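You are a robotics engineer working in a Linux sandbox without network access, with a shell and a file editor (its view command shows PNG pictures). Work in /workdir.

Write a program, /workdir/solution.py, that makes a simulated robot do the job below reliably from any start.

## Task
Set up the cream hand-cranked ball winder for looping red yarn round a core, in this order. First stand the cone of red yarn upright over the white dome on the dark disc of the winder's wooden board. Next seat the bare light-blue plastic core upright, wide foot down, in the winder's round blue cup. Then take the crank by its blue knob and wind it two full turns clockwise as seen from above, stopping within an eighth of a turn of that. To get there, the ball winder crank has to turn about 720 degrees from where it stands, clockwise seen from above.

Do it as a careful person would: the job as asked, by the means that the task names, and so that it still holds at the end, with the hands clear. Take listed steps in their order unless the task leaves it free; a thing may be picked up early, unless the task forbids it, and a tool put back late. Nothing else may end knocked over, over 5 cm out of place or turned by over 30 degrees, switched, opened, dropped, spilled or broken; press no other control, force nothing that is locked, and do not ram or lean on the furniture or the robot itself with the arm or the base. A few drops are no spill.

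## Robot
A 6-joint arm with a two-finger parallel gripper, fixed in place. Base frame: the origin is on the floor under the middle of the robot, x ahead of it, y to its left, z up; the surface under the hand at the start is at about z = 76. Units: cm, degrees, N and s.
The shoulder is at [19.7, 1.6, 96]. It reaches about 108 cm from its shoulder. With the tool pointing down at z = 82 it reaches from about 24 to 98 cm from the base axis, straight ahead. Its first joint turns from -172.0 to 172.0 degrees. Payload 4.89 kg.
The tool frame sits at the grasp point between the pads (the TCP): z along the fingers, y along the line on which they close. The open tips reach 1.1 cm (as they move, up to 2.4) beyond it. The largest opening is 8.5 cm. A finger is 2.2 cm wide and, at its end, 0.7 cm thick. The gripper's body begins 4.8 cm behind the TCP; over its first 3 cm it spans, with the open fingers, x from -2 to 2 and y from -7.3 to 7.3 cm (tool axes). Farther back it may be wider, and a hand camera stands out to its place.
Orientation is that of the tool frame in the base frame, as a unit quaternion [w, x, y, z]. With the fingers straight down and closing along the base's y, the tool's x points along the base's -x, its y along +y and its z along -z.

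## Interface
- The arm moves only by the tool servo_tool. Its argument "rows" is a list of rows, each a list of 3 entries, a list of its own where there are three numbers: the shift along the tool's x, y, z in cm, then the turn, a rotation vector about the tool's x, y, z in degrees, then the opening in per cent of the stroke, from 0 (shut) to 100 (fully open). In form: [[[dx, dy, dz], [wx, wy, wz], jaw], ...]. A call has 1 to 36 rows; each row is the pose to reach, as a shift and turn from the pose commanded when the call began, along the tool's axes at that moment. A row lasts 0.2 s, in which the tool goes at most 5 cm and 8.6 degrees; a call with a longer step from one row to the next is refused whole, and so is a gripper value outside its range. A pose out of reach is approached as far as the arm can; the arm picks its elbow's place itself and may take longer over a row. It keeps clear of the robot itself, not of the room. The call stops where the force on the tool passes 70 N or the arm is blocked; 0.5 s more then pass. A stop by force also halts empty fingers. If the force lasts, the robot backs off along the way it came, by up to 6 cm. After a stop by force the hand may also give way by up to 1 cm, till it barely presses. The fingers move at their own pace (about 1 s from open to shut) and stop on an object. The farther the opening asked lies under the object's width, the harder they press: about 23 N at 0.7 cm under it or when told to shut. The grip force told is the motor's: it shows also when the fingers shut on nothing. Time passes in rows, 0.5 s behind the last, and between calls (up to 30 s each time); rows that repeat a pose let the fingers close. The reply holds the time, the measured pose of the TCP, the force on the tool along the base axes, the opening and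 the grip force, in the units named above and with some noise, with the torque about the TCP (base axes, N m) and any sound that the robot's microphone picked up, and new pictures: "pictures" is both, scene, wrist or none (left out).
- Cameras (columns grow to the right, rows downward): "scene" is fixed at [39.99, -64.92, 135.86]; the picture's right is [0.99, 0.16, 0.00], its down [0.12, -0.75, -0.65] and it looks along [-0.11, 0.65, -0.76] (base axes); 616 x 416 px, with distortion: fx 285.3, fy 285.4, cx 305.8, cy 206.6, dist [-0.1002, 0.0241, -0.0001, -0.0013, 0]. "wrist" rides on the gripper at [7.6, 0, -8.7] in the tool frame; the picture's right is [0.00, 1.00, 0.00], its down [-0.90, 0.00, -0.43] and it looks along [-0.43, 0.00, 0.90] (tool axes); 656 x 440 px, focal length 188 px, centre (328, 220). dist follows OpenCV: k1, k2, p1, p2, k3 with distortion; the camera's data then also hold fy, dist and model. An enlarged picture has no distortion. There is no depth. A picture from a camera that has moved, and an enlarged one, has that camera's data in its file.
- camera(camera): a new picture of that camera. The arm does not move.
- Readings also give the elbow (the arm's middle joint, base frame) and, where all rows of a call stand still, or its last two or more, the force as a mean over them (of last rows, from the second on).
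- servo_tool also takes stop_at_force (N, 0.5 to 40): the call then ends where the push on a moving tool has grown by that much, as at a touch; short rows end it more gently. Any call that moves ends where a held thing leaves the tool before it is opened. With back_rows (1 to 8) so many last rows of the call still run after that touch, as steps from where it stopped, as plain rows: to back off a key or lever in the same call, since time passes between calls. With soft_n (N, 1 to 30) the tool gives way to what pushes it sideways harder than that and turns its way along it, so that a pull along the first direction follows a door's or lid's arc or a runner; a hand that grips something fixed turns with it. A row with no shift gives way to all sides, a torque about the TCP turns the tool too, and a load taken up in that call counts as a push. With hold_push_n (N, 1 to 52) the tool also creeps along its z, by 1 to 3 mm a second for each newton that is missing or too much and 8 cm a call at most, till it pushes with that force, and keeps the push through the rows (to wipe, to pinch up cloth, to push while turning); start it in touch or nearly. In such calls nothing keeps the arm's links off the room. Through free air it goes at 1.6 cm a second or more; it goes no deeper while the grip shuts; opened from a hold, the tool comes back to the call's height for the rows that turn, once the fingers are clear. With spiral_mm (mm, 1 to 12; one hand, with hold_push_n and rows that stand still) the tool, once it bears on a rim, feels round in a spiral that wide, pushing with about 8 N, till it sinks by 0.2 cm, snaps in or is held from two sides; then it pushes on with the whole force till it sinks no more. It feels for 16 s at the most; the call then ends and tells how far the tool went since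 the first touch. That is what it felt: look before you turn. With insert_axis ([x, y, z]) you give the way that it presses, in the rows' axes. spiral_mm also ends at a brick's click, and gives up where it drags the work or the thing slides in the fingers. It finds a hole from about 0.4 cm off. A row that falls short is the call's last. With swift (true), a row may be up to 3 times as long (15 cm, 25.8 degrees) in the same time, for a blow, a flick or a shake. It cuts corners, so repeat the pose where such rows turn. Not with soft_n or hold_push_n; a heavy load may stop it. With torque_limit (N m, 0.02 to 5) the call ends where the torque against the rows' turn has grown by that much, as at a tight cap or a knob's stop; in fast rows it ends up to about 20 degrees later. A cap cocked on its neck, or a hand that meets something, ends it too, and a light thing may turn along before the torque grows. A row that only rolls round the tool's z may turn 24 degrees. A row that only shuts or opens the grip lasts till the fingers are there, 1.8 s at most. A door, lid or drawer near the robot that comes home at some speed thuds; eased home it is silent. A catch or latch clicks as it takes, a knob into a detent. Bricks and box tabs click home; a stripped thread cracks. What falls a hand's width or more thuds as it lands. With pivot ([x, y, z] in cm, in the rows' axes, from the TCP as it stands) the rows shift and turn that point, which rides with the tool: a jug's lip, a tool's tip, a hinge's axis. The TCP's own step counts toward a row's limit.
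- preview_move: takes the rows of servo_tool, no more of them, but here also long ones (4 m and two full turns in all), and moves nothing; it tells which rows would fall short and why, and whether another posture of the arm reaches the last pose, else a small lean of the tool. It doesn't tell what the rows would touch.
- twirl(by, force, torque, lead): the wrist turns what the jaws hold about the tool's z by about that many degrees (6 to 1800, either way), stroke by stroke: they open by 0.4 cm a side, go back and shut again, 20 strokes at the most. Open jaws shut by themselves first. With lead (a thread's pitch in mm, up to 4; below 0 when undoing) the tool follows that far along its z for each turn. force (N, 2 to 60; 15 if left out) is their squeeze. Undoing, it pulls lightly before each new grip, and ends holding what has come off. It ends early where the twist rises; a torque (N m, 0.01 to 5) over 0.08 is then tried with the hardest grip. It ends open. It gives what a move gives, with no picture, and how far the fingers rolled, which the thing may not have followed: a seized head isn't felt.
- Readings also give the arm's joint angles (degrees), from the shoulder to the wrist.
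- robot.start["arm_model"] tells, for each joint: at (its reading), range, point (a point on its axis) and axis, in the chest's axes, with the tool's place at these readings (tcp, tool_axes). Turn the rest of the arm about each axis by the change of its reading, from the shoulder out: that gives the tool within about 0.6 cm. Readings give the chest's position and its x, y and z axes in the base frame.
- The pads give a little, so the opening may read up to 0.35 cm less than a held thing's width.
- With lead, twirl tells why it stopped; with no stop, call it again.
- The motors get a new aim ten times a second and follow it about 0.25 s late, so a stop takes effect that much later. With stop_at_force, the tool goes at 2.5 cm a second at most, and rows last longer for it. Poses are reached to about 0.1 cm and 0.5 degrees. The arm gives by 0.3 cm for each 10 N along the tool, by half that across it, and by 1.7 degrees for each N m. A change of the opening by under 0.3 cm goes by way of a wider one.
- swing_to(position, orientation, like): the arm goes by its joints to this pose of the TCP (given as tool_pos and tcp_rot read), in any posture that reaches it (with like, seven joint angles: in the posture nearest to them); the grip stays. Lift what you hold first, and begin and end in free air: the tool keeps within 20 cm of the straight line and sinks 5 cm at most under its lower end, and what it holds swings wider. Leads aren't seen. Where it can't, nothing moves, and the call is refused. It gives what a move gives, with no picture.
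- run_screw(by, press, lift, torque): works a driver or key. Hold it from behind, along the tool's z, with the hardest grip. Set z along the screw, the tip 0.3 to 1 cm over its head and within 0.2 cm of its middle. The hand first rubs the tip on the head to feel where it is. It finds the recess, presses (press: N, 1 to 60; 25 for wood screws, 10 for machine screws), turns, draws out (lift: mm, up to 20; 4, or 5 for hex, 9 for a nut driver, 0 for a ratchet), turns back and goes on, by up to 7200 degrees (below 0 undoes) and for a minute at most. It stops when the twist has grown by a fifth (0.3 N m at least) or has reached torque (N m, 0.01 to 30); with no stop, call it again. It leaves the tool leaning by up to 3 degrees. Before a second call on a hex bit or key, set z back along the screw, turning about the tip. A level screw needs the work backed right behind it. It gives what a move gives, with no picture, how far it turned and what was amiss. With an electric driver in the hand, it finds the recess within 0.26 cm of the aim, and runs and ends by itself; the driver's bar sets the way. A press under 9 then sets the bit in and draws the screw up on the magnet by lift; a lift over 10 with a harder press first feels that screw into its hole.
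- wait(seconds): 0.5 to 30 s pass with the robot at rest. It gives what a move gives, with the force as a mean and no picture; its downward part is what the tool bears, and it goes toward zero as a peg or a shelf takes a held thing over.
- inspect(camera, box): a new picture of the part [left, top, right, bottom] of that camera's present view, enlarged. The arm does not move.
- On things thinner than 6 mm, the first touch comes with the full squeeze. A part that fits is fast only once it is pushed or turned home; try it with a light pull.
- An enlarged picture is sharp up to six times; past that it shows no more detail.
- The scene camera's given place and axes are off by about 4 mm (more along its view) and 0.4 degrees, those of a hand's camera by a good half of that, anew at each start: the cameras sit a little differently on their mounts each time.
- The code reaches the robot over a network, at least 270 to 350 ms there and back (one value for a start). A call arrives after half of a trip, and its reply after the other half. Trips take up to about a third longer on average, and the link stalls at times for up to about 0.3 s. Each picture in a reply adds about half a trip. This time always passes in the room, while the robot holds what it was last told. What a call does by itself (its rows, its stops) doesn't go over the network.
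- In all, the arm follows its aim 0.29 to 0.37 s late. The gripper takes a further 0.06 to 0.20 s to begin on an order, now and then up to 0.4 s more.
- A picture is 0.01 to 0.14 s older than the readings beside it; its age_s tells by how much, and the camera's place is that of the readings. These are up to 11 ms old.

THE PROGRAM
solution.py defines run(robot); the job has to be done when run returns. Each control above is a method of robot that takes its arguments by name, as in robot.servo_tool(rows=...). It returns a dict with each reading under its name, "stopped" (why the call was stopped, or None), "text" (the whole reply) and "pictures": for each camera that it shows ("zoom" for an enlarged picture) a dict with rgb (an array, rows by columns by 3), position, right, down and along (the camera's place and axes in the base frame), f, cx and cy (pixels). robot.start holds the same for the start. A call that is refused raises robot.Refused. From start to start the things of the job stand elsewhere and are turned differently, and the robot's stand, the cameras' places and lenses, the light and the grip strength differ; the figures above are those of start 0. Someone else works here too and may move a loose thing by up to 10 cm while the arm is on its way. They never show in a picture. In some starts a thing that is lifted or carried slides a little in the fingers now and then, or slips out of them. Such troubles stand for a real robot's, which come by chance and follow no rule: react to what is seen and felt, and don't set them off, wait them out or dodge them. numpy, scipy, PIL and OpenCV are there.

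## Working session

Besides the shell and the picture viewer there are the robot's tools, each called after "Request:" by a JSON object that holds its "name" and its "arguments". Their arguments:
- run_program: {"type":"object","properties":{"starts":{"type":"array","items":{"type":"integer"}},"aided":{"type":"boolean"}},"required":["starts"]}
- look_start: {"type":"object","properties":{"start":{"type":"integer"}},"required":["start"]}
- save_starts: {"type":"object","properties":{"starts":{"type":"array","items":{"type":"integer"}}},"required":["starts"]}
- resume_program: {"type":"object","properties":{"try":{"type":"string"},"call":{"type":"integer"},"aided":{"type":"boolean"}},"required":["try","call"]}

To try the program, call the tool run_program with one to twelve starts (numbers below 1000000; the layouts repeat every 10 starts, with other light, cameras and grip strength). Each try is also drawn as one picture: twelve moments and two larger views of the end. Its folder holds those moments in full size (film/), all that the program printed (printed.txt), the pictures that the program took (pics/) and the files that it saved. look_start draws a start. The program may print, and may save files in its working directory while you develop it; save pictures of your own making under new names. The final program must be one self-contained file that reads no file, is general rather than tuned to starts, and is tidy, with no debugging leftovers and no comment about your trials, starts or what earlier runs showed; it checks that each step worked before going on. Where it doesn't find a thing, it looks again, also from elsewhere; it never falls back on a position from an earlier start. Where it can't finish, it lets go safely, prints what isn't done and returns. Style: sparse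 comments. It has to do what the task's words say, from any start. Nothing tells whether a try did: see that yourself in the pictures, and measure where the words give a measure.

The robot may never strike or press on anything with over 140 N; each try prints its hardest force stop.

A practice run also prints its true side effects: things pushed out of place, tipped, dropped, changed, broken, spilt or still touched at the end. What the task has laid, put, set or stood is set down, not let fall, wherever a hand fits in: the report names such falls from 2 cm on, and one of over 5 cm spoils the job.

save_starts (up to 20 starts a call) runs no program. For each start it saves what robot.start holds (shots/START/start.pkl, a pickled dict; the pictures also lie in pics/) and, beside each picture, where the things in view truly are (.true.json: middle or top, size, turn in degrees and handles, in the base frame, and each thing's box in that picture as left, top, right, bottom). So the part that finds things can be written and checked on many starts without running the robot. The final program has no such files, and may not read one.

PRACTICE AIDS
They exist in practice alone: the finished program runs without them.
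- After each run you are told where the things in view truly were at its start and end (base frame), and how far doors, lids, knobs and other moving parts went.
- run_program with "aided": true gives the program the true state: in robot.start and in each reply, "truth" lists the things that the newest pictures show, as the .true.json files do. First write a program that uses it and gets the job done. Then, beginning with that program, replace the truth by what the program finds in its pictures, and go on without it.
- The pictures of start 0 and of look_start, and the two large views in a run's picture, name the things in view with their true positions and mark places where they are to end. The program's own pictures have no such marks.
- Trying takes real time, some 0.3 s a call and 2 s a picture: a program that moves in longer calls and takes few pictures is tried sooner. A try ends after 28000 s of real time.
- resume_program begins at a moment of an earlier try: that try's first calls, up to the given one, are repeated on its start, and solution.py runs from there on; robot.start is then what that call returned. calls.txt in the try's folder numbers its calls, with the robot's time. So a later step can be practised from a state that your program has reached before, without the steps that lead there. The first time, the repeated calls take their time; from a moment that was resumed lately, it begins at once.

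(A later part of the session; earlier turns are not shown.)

Request:
{"name": "run_program", "arguments": {"starts": [122,123,124,125,126,127,128,129,130,131]}}

```text
start 122: the program ran to its end; ended at 403 s after 140 calls; force stops 0; side effects: none; picture: runs/025_start122/film.png
truly, at the start (base frame, cm): small yarn cone middle [37.3, -25.3, 84.7], turned -176.0 degrees; ball winder cone seat top [66.1, -22.3, 77.8], turned 135.0 degrees; ball winder core middle [84.3, -24.0, 80.7], turned 128.0 degrees; ball winder chuck top [56.0, -15.0, 81.4], turned 135.0 degrees; ball winder crank middle [61.5, 0.7, 82.3], turned to 0.0 degrees (shut 0.0, open 360.0); ball winder guide arm middle [45.9, -9.2, 86.8], turned to 0.0 degrees (shut 0.0, open 75.0); ball winder chuck middle [56.0, -15.0, 81.1], turned to 0.0 degrees (shut 0.0, open 360.0)
truly, at the end (base frame, cm): small yarn cone middle [65.9, -22.3, 86.5], turned -131.0 degrees; ball winder core middle [55.9, -14.9, 86.1], turned 128.0 degrees; ball winder chuck top [56.0, -15.0, 81.4], turned 135.0 degrees; ball winder crank middle [61.5, 0.7, 82.3], turned to 719.9 degrees (shut 0.0, open 360.0); ball winder guide arm middle [45.9, -9.2, 86.8], turned to 0.0 degrees (shut 0.0, open 75.0); ball winder chuck middle [56.0, -15.0, 81.1], turned to 2879.7 degrees (shut 0.0, open 360.0); small yarn cone middle [49.3, -30.9, 84.7], turned 135.0 degrees; spool winder guide arm middle [54.4, -52.3, 89.0], turned to 0.0 degrees (shut 0.0, open 75.0)
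truly, parts that move: ball winder crank turns from 0 (shut) to 360 (open) degrees: 0 at the start, -2.1 to 719.9 on the way, 719.9 at the end; ball winder guide arm turns from 0 (shut) to 75 (open) degrees: 0 at the start, 0 to 0 on the way, 0 at the end; ball winder chuck turns from 0 (shut) to 360 (open) degrees: 0 at the start, -8.5 to 2879.7 on the way, 2879.7 at the end; spool winder guide arm turns from 0 (shut) to 75 (open) degrees: 0 at the start, 0 to 0 on the way, 0 at the end; spool winder run key slides from 0 (shut) to 2 (open) mm: -0 at the start, -0 to -0 on the way, -0 at the end; counter zero key slides from 0 (shut) to 2 (open) mm: -0 at the start, -0 to -0 on the way, -0 at the end; spool winder chuck turns from 0 (shut) to 360 (open) degrees: -0 at the start, -0 to -0 on the way, -0 at the end
Done: the crank has turned 720 degrees.

start 123: the program ran to its end; ended at 349 s after 130 calls; force stops 0; side effects: none; picture: runs/025_start123/film.png
truly, at the start (base frame, cm): small yarn cone middle [38.5, -32.2, 84.7], turned -35.0 degrees; ball winder cone seat top [66.1, -29.3, 77.8], turned 135.0 degrees; ball winder core middle [82.2, -28.4, 80.7], turned -149.0 degrees; ball winder chuck top [56.0, -22.1, 81.4], turned 135.0 degrees; ball winder crank middle [61.5, -6.4, 82.3], turned to 0.0 degrees (shut 0.0, open 360.0); small yarn cone middle [57.3, -46.0, 84.7], turned 135.0 degrees; spool winder guide arm middle [54.4, -59.4, 89.0], turned to 0.0 degrees (shut 0.0, open 75.0); ball winder guide arm middle [45.9, -16.3, 86.8], turned to 0.0 degrees (shut 0.0, open 75.0); ball winder chuck middle [56.0, -22.1, 81.1], turned to 0.0 degrees (shut 0.0, open 360.0); spool winder run key middle [65.1, -58.0, 82.4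], slid to -0.0 (shut 0.0, open 0.2); spool winder chuck middle [60.1, -68.6, 83.5], turned to -0.0 degrees (shut 0.0, open 360.0); spool winder cord middle [28.6, -63.2, 76.6]; spool winder middle [65.1, -67.9, 80.8], turned 135.0 degrees; desk lamp plug middle [17.0, -67.6, 82.8], turned 135.0 degrees
truly, at the end (base frame, cm): small yarn cone middle [65.9, -29.3, 86.5], turned 10.0 degrees; ball winder cone seat top [66.1, -29.3, 77.8], turned 135.0 degrees; ball winder core middle [56.0, -22.1, 86.1], turned -122.0 degrees; ball winder chuck top [56.0, -22.1, 81.4], turned 135.0 degrees; ball winder crank middle [61.5, -6.3, 82.3], turned to 719.1 degrees (shut 0.0, open 360.0); ball winder guide arm middle [45.9, -16.3, 86.8], turned to 0.0 degrees (shut 0.0, open 75.0); ball winder chuck middle [56.0, -22.1, 81.1], turned to 2876.2 degrees (shut 0.0, open 360.0); small yarn cone middle [57.3, -46.0, 84.7], turned 135.0 degrees; spool winder guide arm middle [54.4, -59.4, 89.0], turned to 0.0 degrees (shut 0.0, open 75.0)
truly, parts that move: ball winder crank turns from 0 (shut) to 360 (open) degrees: 0 at the start, 0 to 719.1 on the way, 719.1 at the end; spool winder guide arm turns from 0 (shut) to 75 (open) degrees: 0 at the start, 0 to 0 on the way, 0 at the end; ball winder guide arm turns from 0 (shut) to 75 (open) degrees: 0 at the start, 0 to 0 on the way, 0 at the end; ball winder chuck turns from 0 (shut) to 360 (open) degrees: 0 at the start, 0 to 2876.2 on the way, 2876.2 at the end; spool winder run key slides from 0 (shut) to 2 (open) mm: -0 at the start, -0 to -0 on the way, -0 at the end; spool winder chuck turns from 0 (shut) to 360 (open) degrees: -0 at the start, -0 to -0 on the way, -0 at the end; counter zero key slides from 0 (shut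) to 2 (open) mm: -0 at the start, -0 to -0 on the way, -0 at the end
Done: the crank has turned 719 degrees.

start 124: the program ran to its end; ended at 368 s after 125 calls; force stops 0; side effects: none; picture: runs/025_start124/film.png
truly, at the start (base frame, cm): small yarn cone middle [45.0, -44.3, 84.7], turned -133.0 degrees; ball winder cone seat top [66.1, -29.3, 77.8], turned 135.0 degrees; ball winder core middle [73.5, -47.4, 80.7], turned 114.0 degrees; ball winder chuck top [56.0, -22.1, 81.4], turned 135.0 degrees; ball winder crank middle [61.5, -6.4, 82.3], turned to 0.0 degrees (shut 0.0, open 360.0); ball winder guide arm middle [45.9, -16.3, 86.8], turned to 0.0 degrees (shut 0.0, open 75.0); ball winder chuck middle [56.0, -22.1, 81.1], turned to 0.0 degrees (shut 0.0, open 360.0)
truly, at the end (base frame, cm): small yarn cone middle [66.2, -29.2, 86.5], turned -88.0 degrees; ball winder core middle [56.1, -22.0, 86.1], turned 120.0 degrees; ball winder chuck top [56.0, -22.1, 81.4], turned 135.0 degrees; ball winder crank middle [61.6, -6.4, 82.3], turned to 721.2 degrees (shut 0.0, open 360.0); ball winder guide arm middle [45.9, -16.3, 86.8], turned to 0.0 degrees (shut 0.0, open 75.0); ball winder chuck middle [56.0, -22.1, 81.1], turned to 2884.9 degrees (shut 0.0, open 360.0); small yarn cone middle [57.3, -46.0, 84.7], turned 135.0 degrees; spool winder guide arm middle [54.4, -59.4, 89.0], turned to 0.0 degrees (shut 0.0, open 75.0)
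truly, parts that move: ball winder crank turns from 0 (shut) to 360 (open) degrees: 0 at the start, -0.1 to 721.2 on the way, 721.2 at the end; ball winder guide arm turns from 0 (shut) to 75 (open) degrees: 0 at the start, 0 to 0 on the way, 0 at the end; ball winder chuck turns from 0 (shut) to 360 (open) degrees: 0 at the start, -0.3 to 2884.9 on the way, 2884.9 at the end; spool winder guide arm turns from 0 (shut) to 75 (open) degrees: 0 at the start, 0 to 0 on the way, 0 at the end; spool winder run key slides from 0 (shut) to 2 (open) mm: -0 at the start, -0 to -0 on the way, -0 at the end; spool winder chuck turns from 0 (shut) to 360 (open) degrees: -0 at the start, -0 to -0 on the way, -0 at the end; counter zero key slides from 0 (shut) to 2 (open) mm: -0 at the start, -0 to -0 on the way, -0 at the end; desk lamp switch slides from 0 (shut) to 2 (open) mm: -0 at the start, -0 to -0 on the way, -0 at the end
Done: the crank has turned 720 degrees.

start 125: the program ran to its end; ended at 512 s after 187 calls; force stops 0; side effects: none; picture: runs/025_start125/film.png
truly, at the start (base frame, cm): small yarn cone middle [40.3, -36.5, 84.7], turned 16.0 degrees; ball winder cone seat top [66.1, -29.3, 77.8], turned 135.0 degrees; ball winder core middle [87.5, -40.3, 80.7], turned 32.0 degrees; ball winder chuck top [56.0, -22.1, 81.4], turned 135.0 degrees; ball winder crank middle [61.5, -6.4, 82.3], turned to 0.0 degrees (shut 0.0, open 360.0); ball winder guide arm middle [45.9, -16.3, 86.8], turned to 0.0 degrees (shut 0.0, open 75.0); ball winder chuck middle [56.0, -22.1, 81.1], turned to 0.0 degrees (shut 0.0, open 360.0); small yarn cone middle [55.9, -44.5, 84.7], turned 135.0 degrees
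truly, at the end (base frame, cm): small yarn cone middle [66.2, -29.3, 86.5], turned 78.0 degrees; ball winder core middle [56.0, -22.2, 86.1], turned 31.0 degrees; ball winder chuck top [56.0, -22.1, 81.4], turned 135.0 degrees; ball winder crank middle [61.5, -6.3, 82.3], turned to 719.3 degrees (shut 0.0, open 360.0); ball winder guide arm middle [45.9, -16.3, 86.8], turned to 0.0 degrees (shut 0.0, open 75.0); ball winder chuck middle [56.0, -22.1, 81.1], turned to 2877.3 degrees (shut 0.0, open 360.0); small yarn cone middle [55.9, -44.5, 84.7], turned 135.0 degrees; spool winder guide arm middle [54.4, -59.4, 89.0], turned to 0.0 degrees (shut 0.0, open 75.0)
truly, parts that move: ball winder crank turns from 0 (shut) to 360 (open) degrees: 0 at the start, -1.8 to 719.3 on the way, 719.3 at the end; ball winder guide arm turns from 0 (shut) to 75 (open) degrees: 0 at the start, 0 to 0 on the way, 0 at the end; ball winder chuck turns from 0 (shut) to 360 (open) degrees: 0 at the start, -7.1 to 2877.3 on the way, 2877.3 at the end; spool winder guide arm turns from 0 (shut) to 75 (open) degrees: 0 at the start, 0 to 0 on the way, 0 at the end; spool winder run key slides from 0 (shut) to 2 (open) mm: -0 at the start, -0 to -0 on the way, -0 at the end; counter zero key slides from 0 (shut) to 2 (open) mm: -0 at the start, -0 to -0 on the way, -0 at the end; spool winder chuck turns from 0 (shut) to 360 (open) degrees: -0 at the start, -0 to -0 on the way, -0 at the end
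The red cone has slid in the fingers.
Trying again: the red cone hangs by its tip.
The red cone has slid in the fingers.
The core has slid in the fingers.
Trying again: the core hangs by its tip.
While putting down: the core slipped out.
Done: the crank has turned 720 degrees.

start 126: the program ran to its end; ended at 370 s after 127 calls; force stops 0; side effects: none; picture: runs/025_start126/film.png
truly, at the start (base frame, cm): small yarn cone middle [40.2, -30.9, 84.7], turned 57.0 degrees; ball winder cone seat top [69.6, -25.8, 77.8], turned 135.0 degrees; ball winder core middle [90.0, -14.9, 80.7], turned -67.0 degrees; ball winder chuck top [59.5, -18.5, 81.4], turned 135.0 degrees; ball winder crank middle [65.1, -2.8, 82.3], turned to 0.0 degrees (shut 0.0, open 360.0); ball winder guide arm middle [49.5, -12.7, 86.8], turned to 0.0 degrees (shut 0.0, open 75.0); ball winder chuck middle [59.5, -18.5, 81.1], turned to 0.0 degrees (shut 0.0, open 360.0)
truly, at the end (base frame, cm): small yarn cone middle [69.6, -25.7, 86.5], turned 87.0 degrees; ball winder core middle [59.4, -18.6, 86.1], turned -54.0 degrees; ball winder chuck top [59.5, -18.5, 81.4], turned 135.0 degrees; ball winder crank middle [65.0, -2.8, 82.3], turned to 719.4 degrees (shut 0.0, open 360.0); ball winder guide arm middle [49.5, -12.7, 86.8], turned to 0.0 degrees (shut 0.0, open 75.0); ball winder chuck middle [59.5, -18.5, 81.1], turned to 2877.4 degrees (shut 0.0, open 360.0); small yarn cone middle [52.9, -34.5, 84.7], turned 135.0 degrees; spool winder guide arm middle [58.0, -55.9, 89.0], turned to 0.0 degrees (shut 0.0, open 75.0)
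truly, parts that move: ball winder crank turns from 0 (shut) to 360 (open) degrees: 0 at the start, -0.1 to 719.4 on the way, 719.4 at the end; ball winder guide arm turns from 0 (shut) to 75 (open) degrees: 0 at the start, 0 to 0 on the way, 0 at the end; ball winder chuck turns from 0 (shut) to 360 (open) degrees: 0 at the start, -0.2 to 2877.4 on the way, 2877.4 at the end; spool winder guide arm turns from 0 (shut) to 75 (open) degrees: 0 at the start, 0 to 0 on the way, 0 at the end; spool winder run key slides from 0 (shut) to 2 (open) mm: -0 at the start, -0 to -0 on the way, -0 at the end; counter zero key slides from 0 (shut) to 2 (open) mm: -0 at the start, -0 to -0 on the way, -0 at the end; spool winder chuck turns from 0 (shut) to 360 (open) degrees: -0 at the start, -0 to -0 on the way, -0 at the end
Done: the crank has turned 719 degrees.

start 127: the program ran to its end; ended at 374 s after 132 calls; force stops 0; side effects: none; picture: runs/025_start127/film.png
truly, at the start (base frame, cm): small yarn cone middle [39.2, -33.0, 84.7], turned -58.0 degrees; ball winder cone seat top [69.6, -25.8, 77.8], turned 135.0 degrees; ball winder core middle [93.3, -30.5, 80.7], turned 93.0 degrees; ball winder chuck top [59.5, -18.5, 81.4], turned 135.0 degrees; ball winder crank middle [65.1, -2.8, 82.3], turned to 0.0 degrees (shut 0.0, open 360.0); ball winder guide arm middle [49.5, -12.7, 86.8], turned to 0.0 degrees (shut 0.0, open 75.0)
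truly, at the end (base frame, cm): small yarn cone middle [69.7, -25.8, 86.5], turned -17.0 degrees; ball winder core middle [59.6, -18.6, 86.1], turned 113.0 degrees; ball winder chuck top [59.5, -18.5, 81.4], turned 135.0 degrees; ball winder crank middle [65.1, -2.9, 82.3], turned to 720.9 degrees (shut 0.0, open 360.0); ball winder guide arm middle [49.5, -12.7, 86.8], turned to 0.0 degrees (shut 0.0, open 75.0); ball winder chuck middle [59.5, -18.5, 81.1], turned to 2883.8 degrees (shut 0.0, open 360.0); small yarn cone middle [58.7, -40.3, 84.7], turned 135.0 degrees; spool winder guide arm middle [58.0, -55.9, 89.0], turned to 0.0 degrees (shut 0.0, open 75.0)
truly, parts that move: ball winder crank turns from 0 (shut) to 360 (open) degrees: 0 at the start, -0.5 to 720.9 on the way, 720.9 at the end; ball winder guide arm turns from 0 (shut) to 75 (open) degrees: 0 at the start, 0 to 0 on the way, 0 at the end; ball winder chuck turns from 0 (shut) to 360 (open) degrees: 0 at the start, -2 to 2883.8 on the way, 2883.8 at the end; spool winder guide arm turns from 0 (shut) to 75 (open) degrees: 0 at the start, 0 to 0 on the way, 0 at the end; spool winder run key slides from 0 (shut) to 2 (open) mm: -0 at the start, -0 to -0 on the way, -0 at the end; counter zero key slides from 0 (shut) to 2 (open) mm: -0 at the start, -0 to -0 on the way, -0 at the end; spool winder chuck turns from 0 (shut) to 360 (open) degrees: -0 at the start, -0 to -0 on the way, -0 at the end
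The red cone has slid in the fingers.
Done: the crank has turned 720 degrees.

start 128: the program ran to its end; ended at 378 s after 133 calls; force stops 0; side effects: none; picture: runs/025_start128/film.png
truly, at the start (base frame, cm): small yarn cone middle [45.5, -34.7, 84.7], turned -133.0 degrees; ball winder cone seat top [69.6, -25.8, 77.8], turned 135.0 degrees; ball winder core middle [94.0, -43.0, 80.7], turned -100.0 degrees; ball winder chuck top [59.5, -18.5, 81.4], turned 135.0 degrees; ball winder crank middle [65.1, -2.8, 82.3], turned to 0.0 degrees (shut 0.0, open 360.0); ball winder guide arm middle [49.5, -12.7, 86.8], turned to 0.0 degrees (shut 0.0, open 75.0); ball winder chuck middle [59.5, -18.5, 81.1], turned to 0.0 degrees (shut 0.0, open 360.0); small yarn cone middle [57.3, -38.9, 84.7], turned 135.0 degrees
truly, at the end (base frame, cm): small yarn cone middle [69.8, -25.8, 86.5], turned -88.0 degrees; ball winder core middle [59.5, -18.6, 86.1], turned -111.0 degrees; ball winder chuck top [59.5, -18.5, 81.4], turned 135.0 degrees; ball winder crank middle [65.1, -2.8, 82.3], turned to 720.4 degrees (shut 0.0, open 360.0); ball winder guide arm middle [49.5, -12.7, 86.8], turned to 0.0 degrees (shut 0.0, open 75.0); ball winder chuck middle [59.5, -18.5, 81.1], turned to 2881.4 degrees (shut 0.0, open 360.0); small yarn cone middle [57.3, -38.9, 84.7], turned 135.0 degrees
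truly, parts that move: ball winder crank turns from 0 (shut) to 360 (open) degrees: 0 at the start, 0 to 720.4 on the way, 720.4 at the end; ball winder guide arm turns from 0 (shut) to 75 (open) degrees: 0 at the start, 0 to 0 on the way, 0 at the end; ball winder chuck turns from 0 (shut) to 360 (open) degrees: 0 at the start, -0.2 to 2881.4 on the way, 2881.4 at the end; spool winder guide arm turns from 0 (shut) to 75 (open) degrees: 0 at the start, 0 to 0 on the way, 0 at the end; spool winder run key slides from 0 (shut) to 2 (open) mm: -0 at the start, -0 to -0 on the way, -0 at the end; counter zero key slides from 0 (shut) to 2 (open) mm: -0 at the start, -0 to -0 on the way, -0 at the end; spool winder chuck turns from 0 (shut) to 360 (open) degrees: -0 at the start, -0 to -0 on the way, -0 at the end
Done: the crank has turned 720 degrees.

start 129: the program ran to its end; ended at 393 s after 140 calls; force stops 0; side effects: none; picture: runs/025_start129/film.png
truly, at the start (base frame, cm): small yarn cone middle [31.3, -31.9, 84.7], turned -145.0 degrees; ball winder cone seat top [69.6, -25.8, 77.8], turned 135.0 degrees; ball winder core middle [92.8, -32.5, 80.7], turned -120.0 degrees; ball winder chuck top [59.5, -18.5, 81.4], turned 135.0 degrees; ball winder crank middle [65.1, -2.8, 82.3], turned to 0.0 degrees (shut 0.0, open 360.0); small yarn cone middle [53.0, -34.6, 84.7], turned 135.0 degrees; spool winder plug middle [13.7, -57.3, 82.8], turned 135.0 degrees; desk lamp plug middle [20.5, -64.1, 82.8], turned 135.0 degrees; ball winder guide arm middle [49.5, -12.7, 86.8], turned to 0.0 degrees (shut 0.0, open 75.0); spool winder cord middle [32.1, -59.7, 76.6]; spool winder guide arm middle [58.0, -55.9, 89.0], turned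 to 0.0 degrees (shut 0.0, open 75.0)
truly, at the end (base frame, cm): small yarn cone middle [69.5, -25.7, 86.5], turned -85.0 degrees; ball winder core middle [59.6, -18.6, 86.1], turned -160.0 degrees; ball winder chuck top [59.5, -18.5, 81.4], turned 135.0 degrees; ball winder crank middle [65.0, -2.8, 82.3], turned to 718.9 degrees (shut 0.0, open 360.0); ball winder guide arm middle [49.5, -12.7, 86.8], turned to 0.0 degrees (shut 0.0, open 75.0); ball winder chuck middle [59.5, -18.5, 81.1], turned to 2875.8 degrees (shut 0.0, open 360.0); small yarn cone middle [53.0, -34.6, 84.7], turned 135.0 degrees; spool winder guide arm middle [58.0, -55.9, 89.0], turned to 0.0 degrees (shut 0.0, open 75.0)
truly, parts that move: ball winder crank turns from 0 (shut) to 360 (open) degrees: 0 at the start, -1 to 718.9 on the way, 718.9 at the end; ball winder guide arm turns from 0 (shut) to 75 (open) degrees: 0 at the start, 0 to 0 on the way, 0 at the end; spool winder guide arm turns from 0 (shut) to 75 (open) degrees: 0 at the start, 0 to 0 on the way, 0 at the end; ball winder chuck turns from 0 (shut) to 360 (open) degrees: 0 at the start, -4.1 to 2875.8 on the way, 2875.8 at the end; spool winder run key slides from 0 (shut) to 2 (open) mm: -0 at the start, -0 to -0 on the way, -0 at the end; counter zero key slides from 0 (shut) to 2 (open) mm: -0 at the start, -0 to -0 on the way, -0 at the end; spool winder chuck turns from 0 (shut) to 360 (open) degrees: -0 at the start, -0 to -0 on the way, -0 at the end
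Done: the crank has turned 719 degrees.

start 130: the program ran to its end; ended at 378 s after 135 calls; force stops 0; side effects: none; picture: runs/025_start130/film.png
truly, at the start (base frame, cm): small yarn cone middle [38.2, -30.7, 84.7], turned -135.0 degrees; ball winder cone seat top [66.1, -29.3, 77.8], turned 135.0 degrees; ball winder core middle [88.9, -27.5, 80.7], turned 82.0 degrees; ball winder chuck top [56.0, -22.1, 81.4], turned 135.0 degrees; ball winder crank middle [61.5, -6.4, 82.3], turned to 0.0 degrees (shut 0.0, open 360.0); ball winder guide arm middle [45.9, -16.3, 86.8], turned to 0.0 degrees (shut 0.0, open 75.0); ball winder chuck middle [56.0, -22.1, 81.1], turned to 0.0 degrees (shut 0.0, open 360.0); small yarn cone middle [47.9, -36.6, 84.7], turned 135.0 degrees
truly, at the end (base frame, cm): small yarn cone middle [66.3, -29.1, 86.5], turned -90.0 degrees; ball winder core middle [56.0, -22.1, 86.1], turned 59.0 degrees; ball winder chuck top [56.0, -22.1, 81.4], turned 135.0 degrees; ball winder crank middle [61.5, -6.3, 82.3], turned to 719.9 degrees (shut 0.0, open 360.0); ball winder guide arm middle [45.9, -16.3, 86.8], turned to 0.0 degrees (shut 0.0, open 75.0); ball winder chuck middle [56.0, -22.1, 81.1], turned to 2879.5 degrees (shut 0.0, open 360.0); small yarn cone middle [47.9, -36.6, 84.7], turned 135.0 degrees; spool winder guide arm middle [54.4, -59.4, 89.0], turned to 0.0 degrees (shut 0.0, open 75.0)
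truly, parts that move: ball winder crank turns from 0 (shut) to 360 (open) degrees: 0 at the start, -1.1 to 720 on the way, 719.9 at the end; ball winder guide arm turns from 0 (shut) to 75 (open) degrees: 0 at the start, 0 to 0 on the way, 0 at the end; ball winder chuck turns from 0 (shut) to 360 (open) degrees: 0 at the start, -4.5 to 2879.9 on the way, 2879.5 at the end; spool winder guide arm turns from 0 (shut) to 75 (open) degrees: 0 at the start, 0 to 0 on the way, 0 at the end; spool winder run key slides from 0 (shut) to 2 (open) mm: -0 at the start, -0 to -0 on the way, -0 at the end; counter zero key slides from 0 (shut) to 2 (open) mm: -0 at the start, -0 to -0 on the way, -0 at the end; spool winder chuck turns from 0 (shut) to 360 (open) degrees: -0 at the start, -0 to -0 on the way, -0 at the end
Done: the crank has turned 719 degrees.

start 131: the program ran to its end; ended at 390 s after 143 calls; force stops 0; side effects: none; picture: runs/025_start131/film.png
truly, at the start (base frame, cm): small yarn cone middle [36.1, -77.2, 84.7], turned 2.0 degrees; ball winder cone seat top [57.5, -49.0, 77.8], turned -180.0 degrees; ball winder core middle [83.9, -24.4, 80.7], turned 117.0 degrees; ball winder chuck top [45.2, -51.0, 81.4], turned -180.0 degrees; ball winder crank middle [38.0, -36.0, 82.3], turned to 0.0 degrees (shut 0.0, open 360.0); ball winder guide arm middle [34.0, -54.0, 86.8], turned to 0.0 degrees (shut 0.0, open 75.0); ball winder chuck middle [45.2, -51.0, 81.1], turned to 0.0 degrees (shut 0.0, open 360.0)
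truly, at the end (base frame, cm): small yarn cone middle [57.3, -49.2, 86.5], turned 32.0 degrees; ball winder core middle [45.3, -51.0, 86.1], turned 153.0 degrees; ball winder chuck top [45.2, -51.0, 81.4], turned -180.0 degrees; ball winder crank middle [38.1, -36.0, 82.3], turned to 721.1 degrees (shut 0.0, open 360.0); ball winder guide arm middle [34.0, -54.0, 86.8], turned to 0.0 degrees (shut 0.0, open 75.0); ball winder chuck middle [45.2, -51.0, 81.1], turned to 2884.4 degrees (shut 0.0, open 360.0); small yarn cone middle [55.0, -60.7, 84.8], turned 180.0 degrees
truly, parts that move: ball winder crank turns from 0 (shut) to 360 (open) degrees: 0 at the start, -0.2 to 721.1 on the way, 721.1 at the end; ball winder guide arm turns from 0 (shut) to 75 (open) degrees: 0 at the start, 0 to 0 on the way, 0 at the end; ball winder chuck turns from 0 (shut) to 360 (open) degrees: 0 at the start, -0.9 to 2884.4 on the way, 2884.4 at the end; spool winder run key slides from 0 (shut) to 2 (open) mm: -0 at the start, -0 to -0 on the way, -0 at the end; spool winder guide arm turns from 0 (shut) to 75 (open) degrees: 0 at the start, 0 to 0 on the way, 0 at the end; counter zero key slides from 0 (shut) to 2 (open) mm: -0 at the start, -0 to -0 on the way, -0 at the end; spool winder chuck turns from 0 (shut) to 360 (open) degrees: -0 at the start, -0 to -0 on the way, -0 at the end
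Done: the crank has turned 720 degrees.
```

View /workdir/runs/025_start125/film.png

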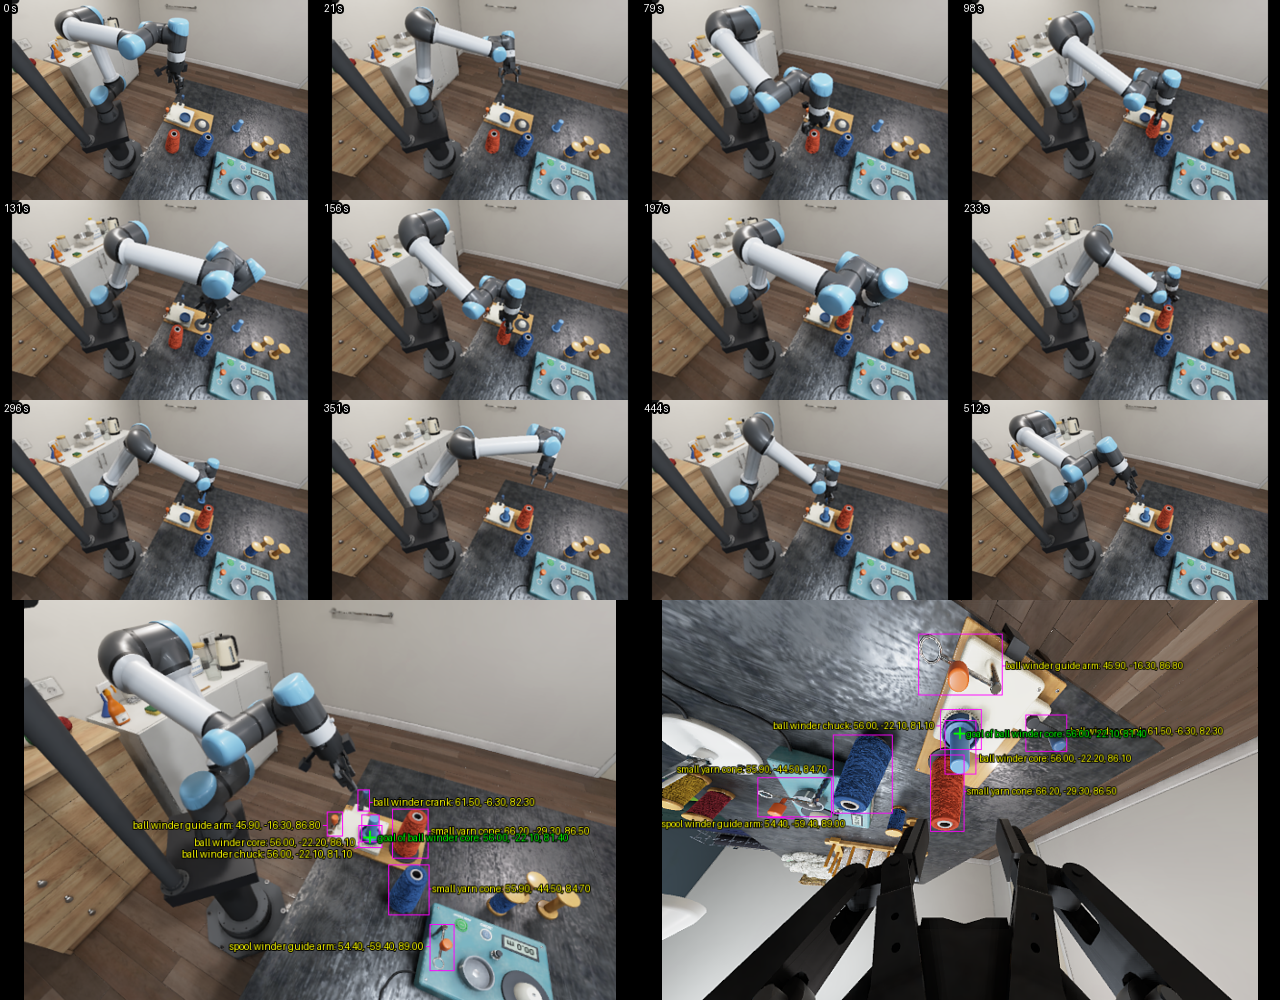

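```bash
cd /workdir; cmp solution.py runs/025_start125/solution.py && echo "solution.py is the tested file"; grep -nE '#|"""' solution.py | grep -iE 'start [0-9]|trial|earlier|run [0-9]|debug|test'; grep -n "print(" solution.py; wc -l solution.py
```

```text
solution.py is the tested file
1115:                print(f'The {arm.held.shape.name} has slid in the fingers.')
1199:                print(f'Trying again: the {shape.name} is not standing in its seat.')
1201:                print(f'Trying again: {setback}.')
1216:                print(f'While putting down: {setback}.')
1323:                print(f'Trying again: {setback}.')
1347:            print(f'Left as it is: {failure}.')
1373:        print(f'Done: the crank has turned {job.wound:.0f} degrees.')
1375:        print(f'Stopped: {failure}. Not done: {job.undone()}.')
1380:            print(f'The hand could not be taken clear: {trouble}.')
1380 solution.py
```

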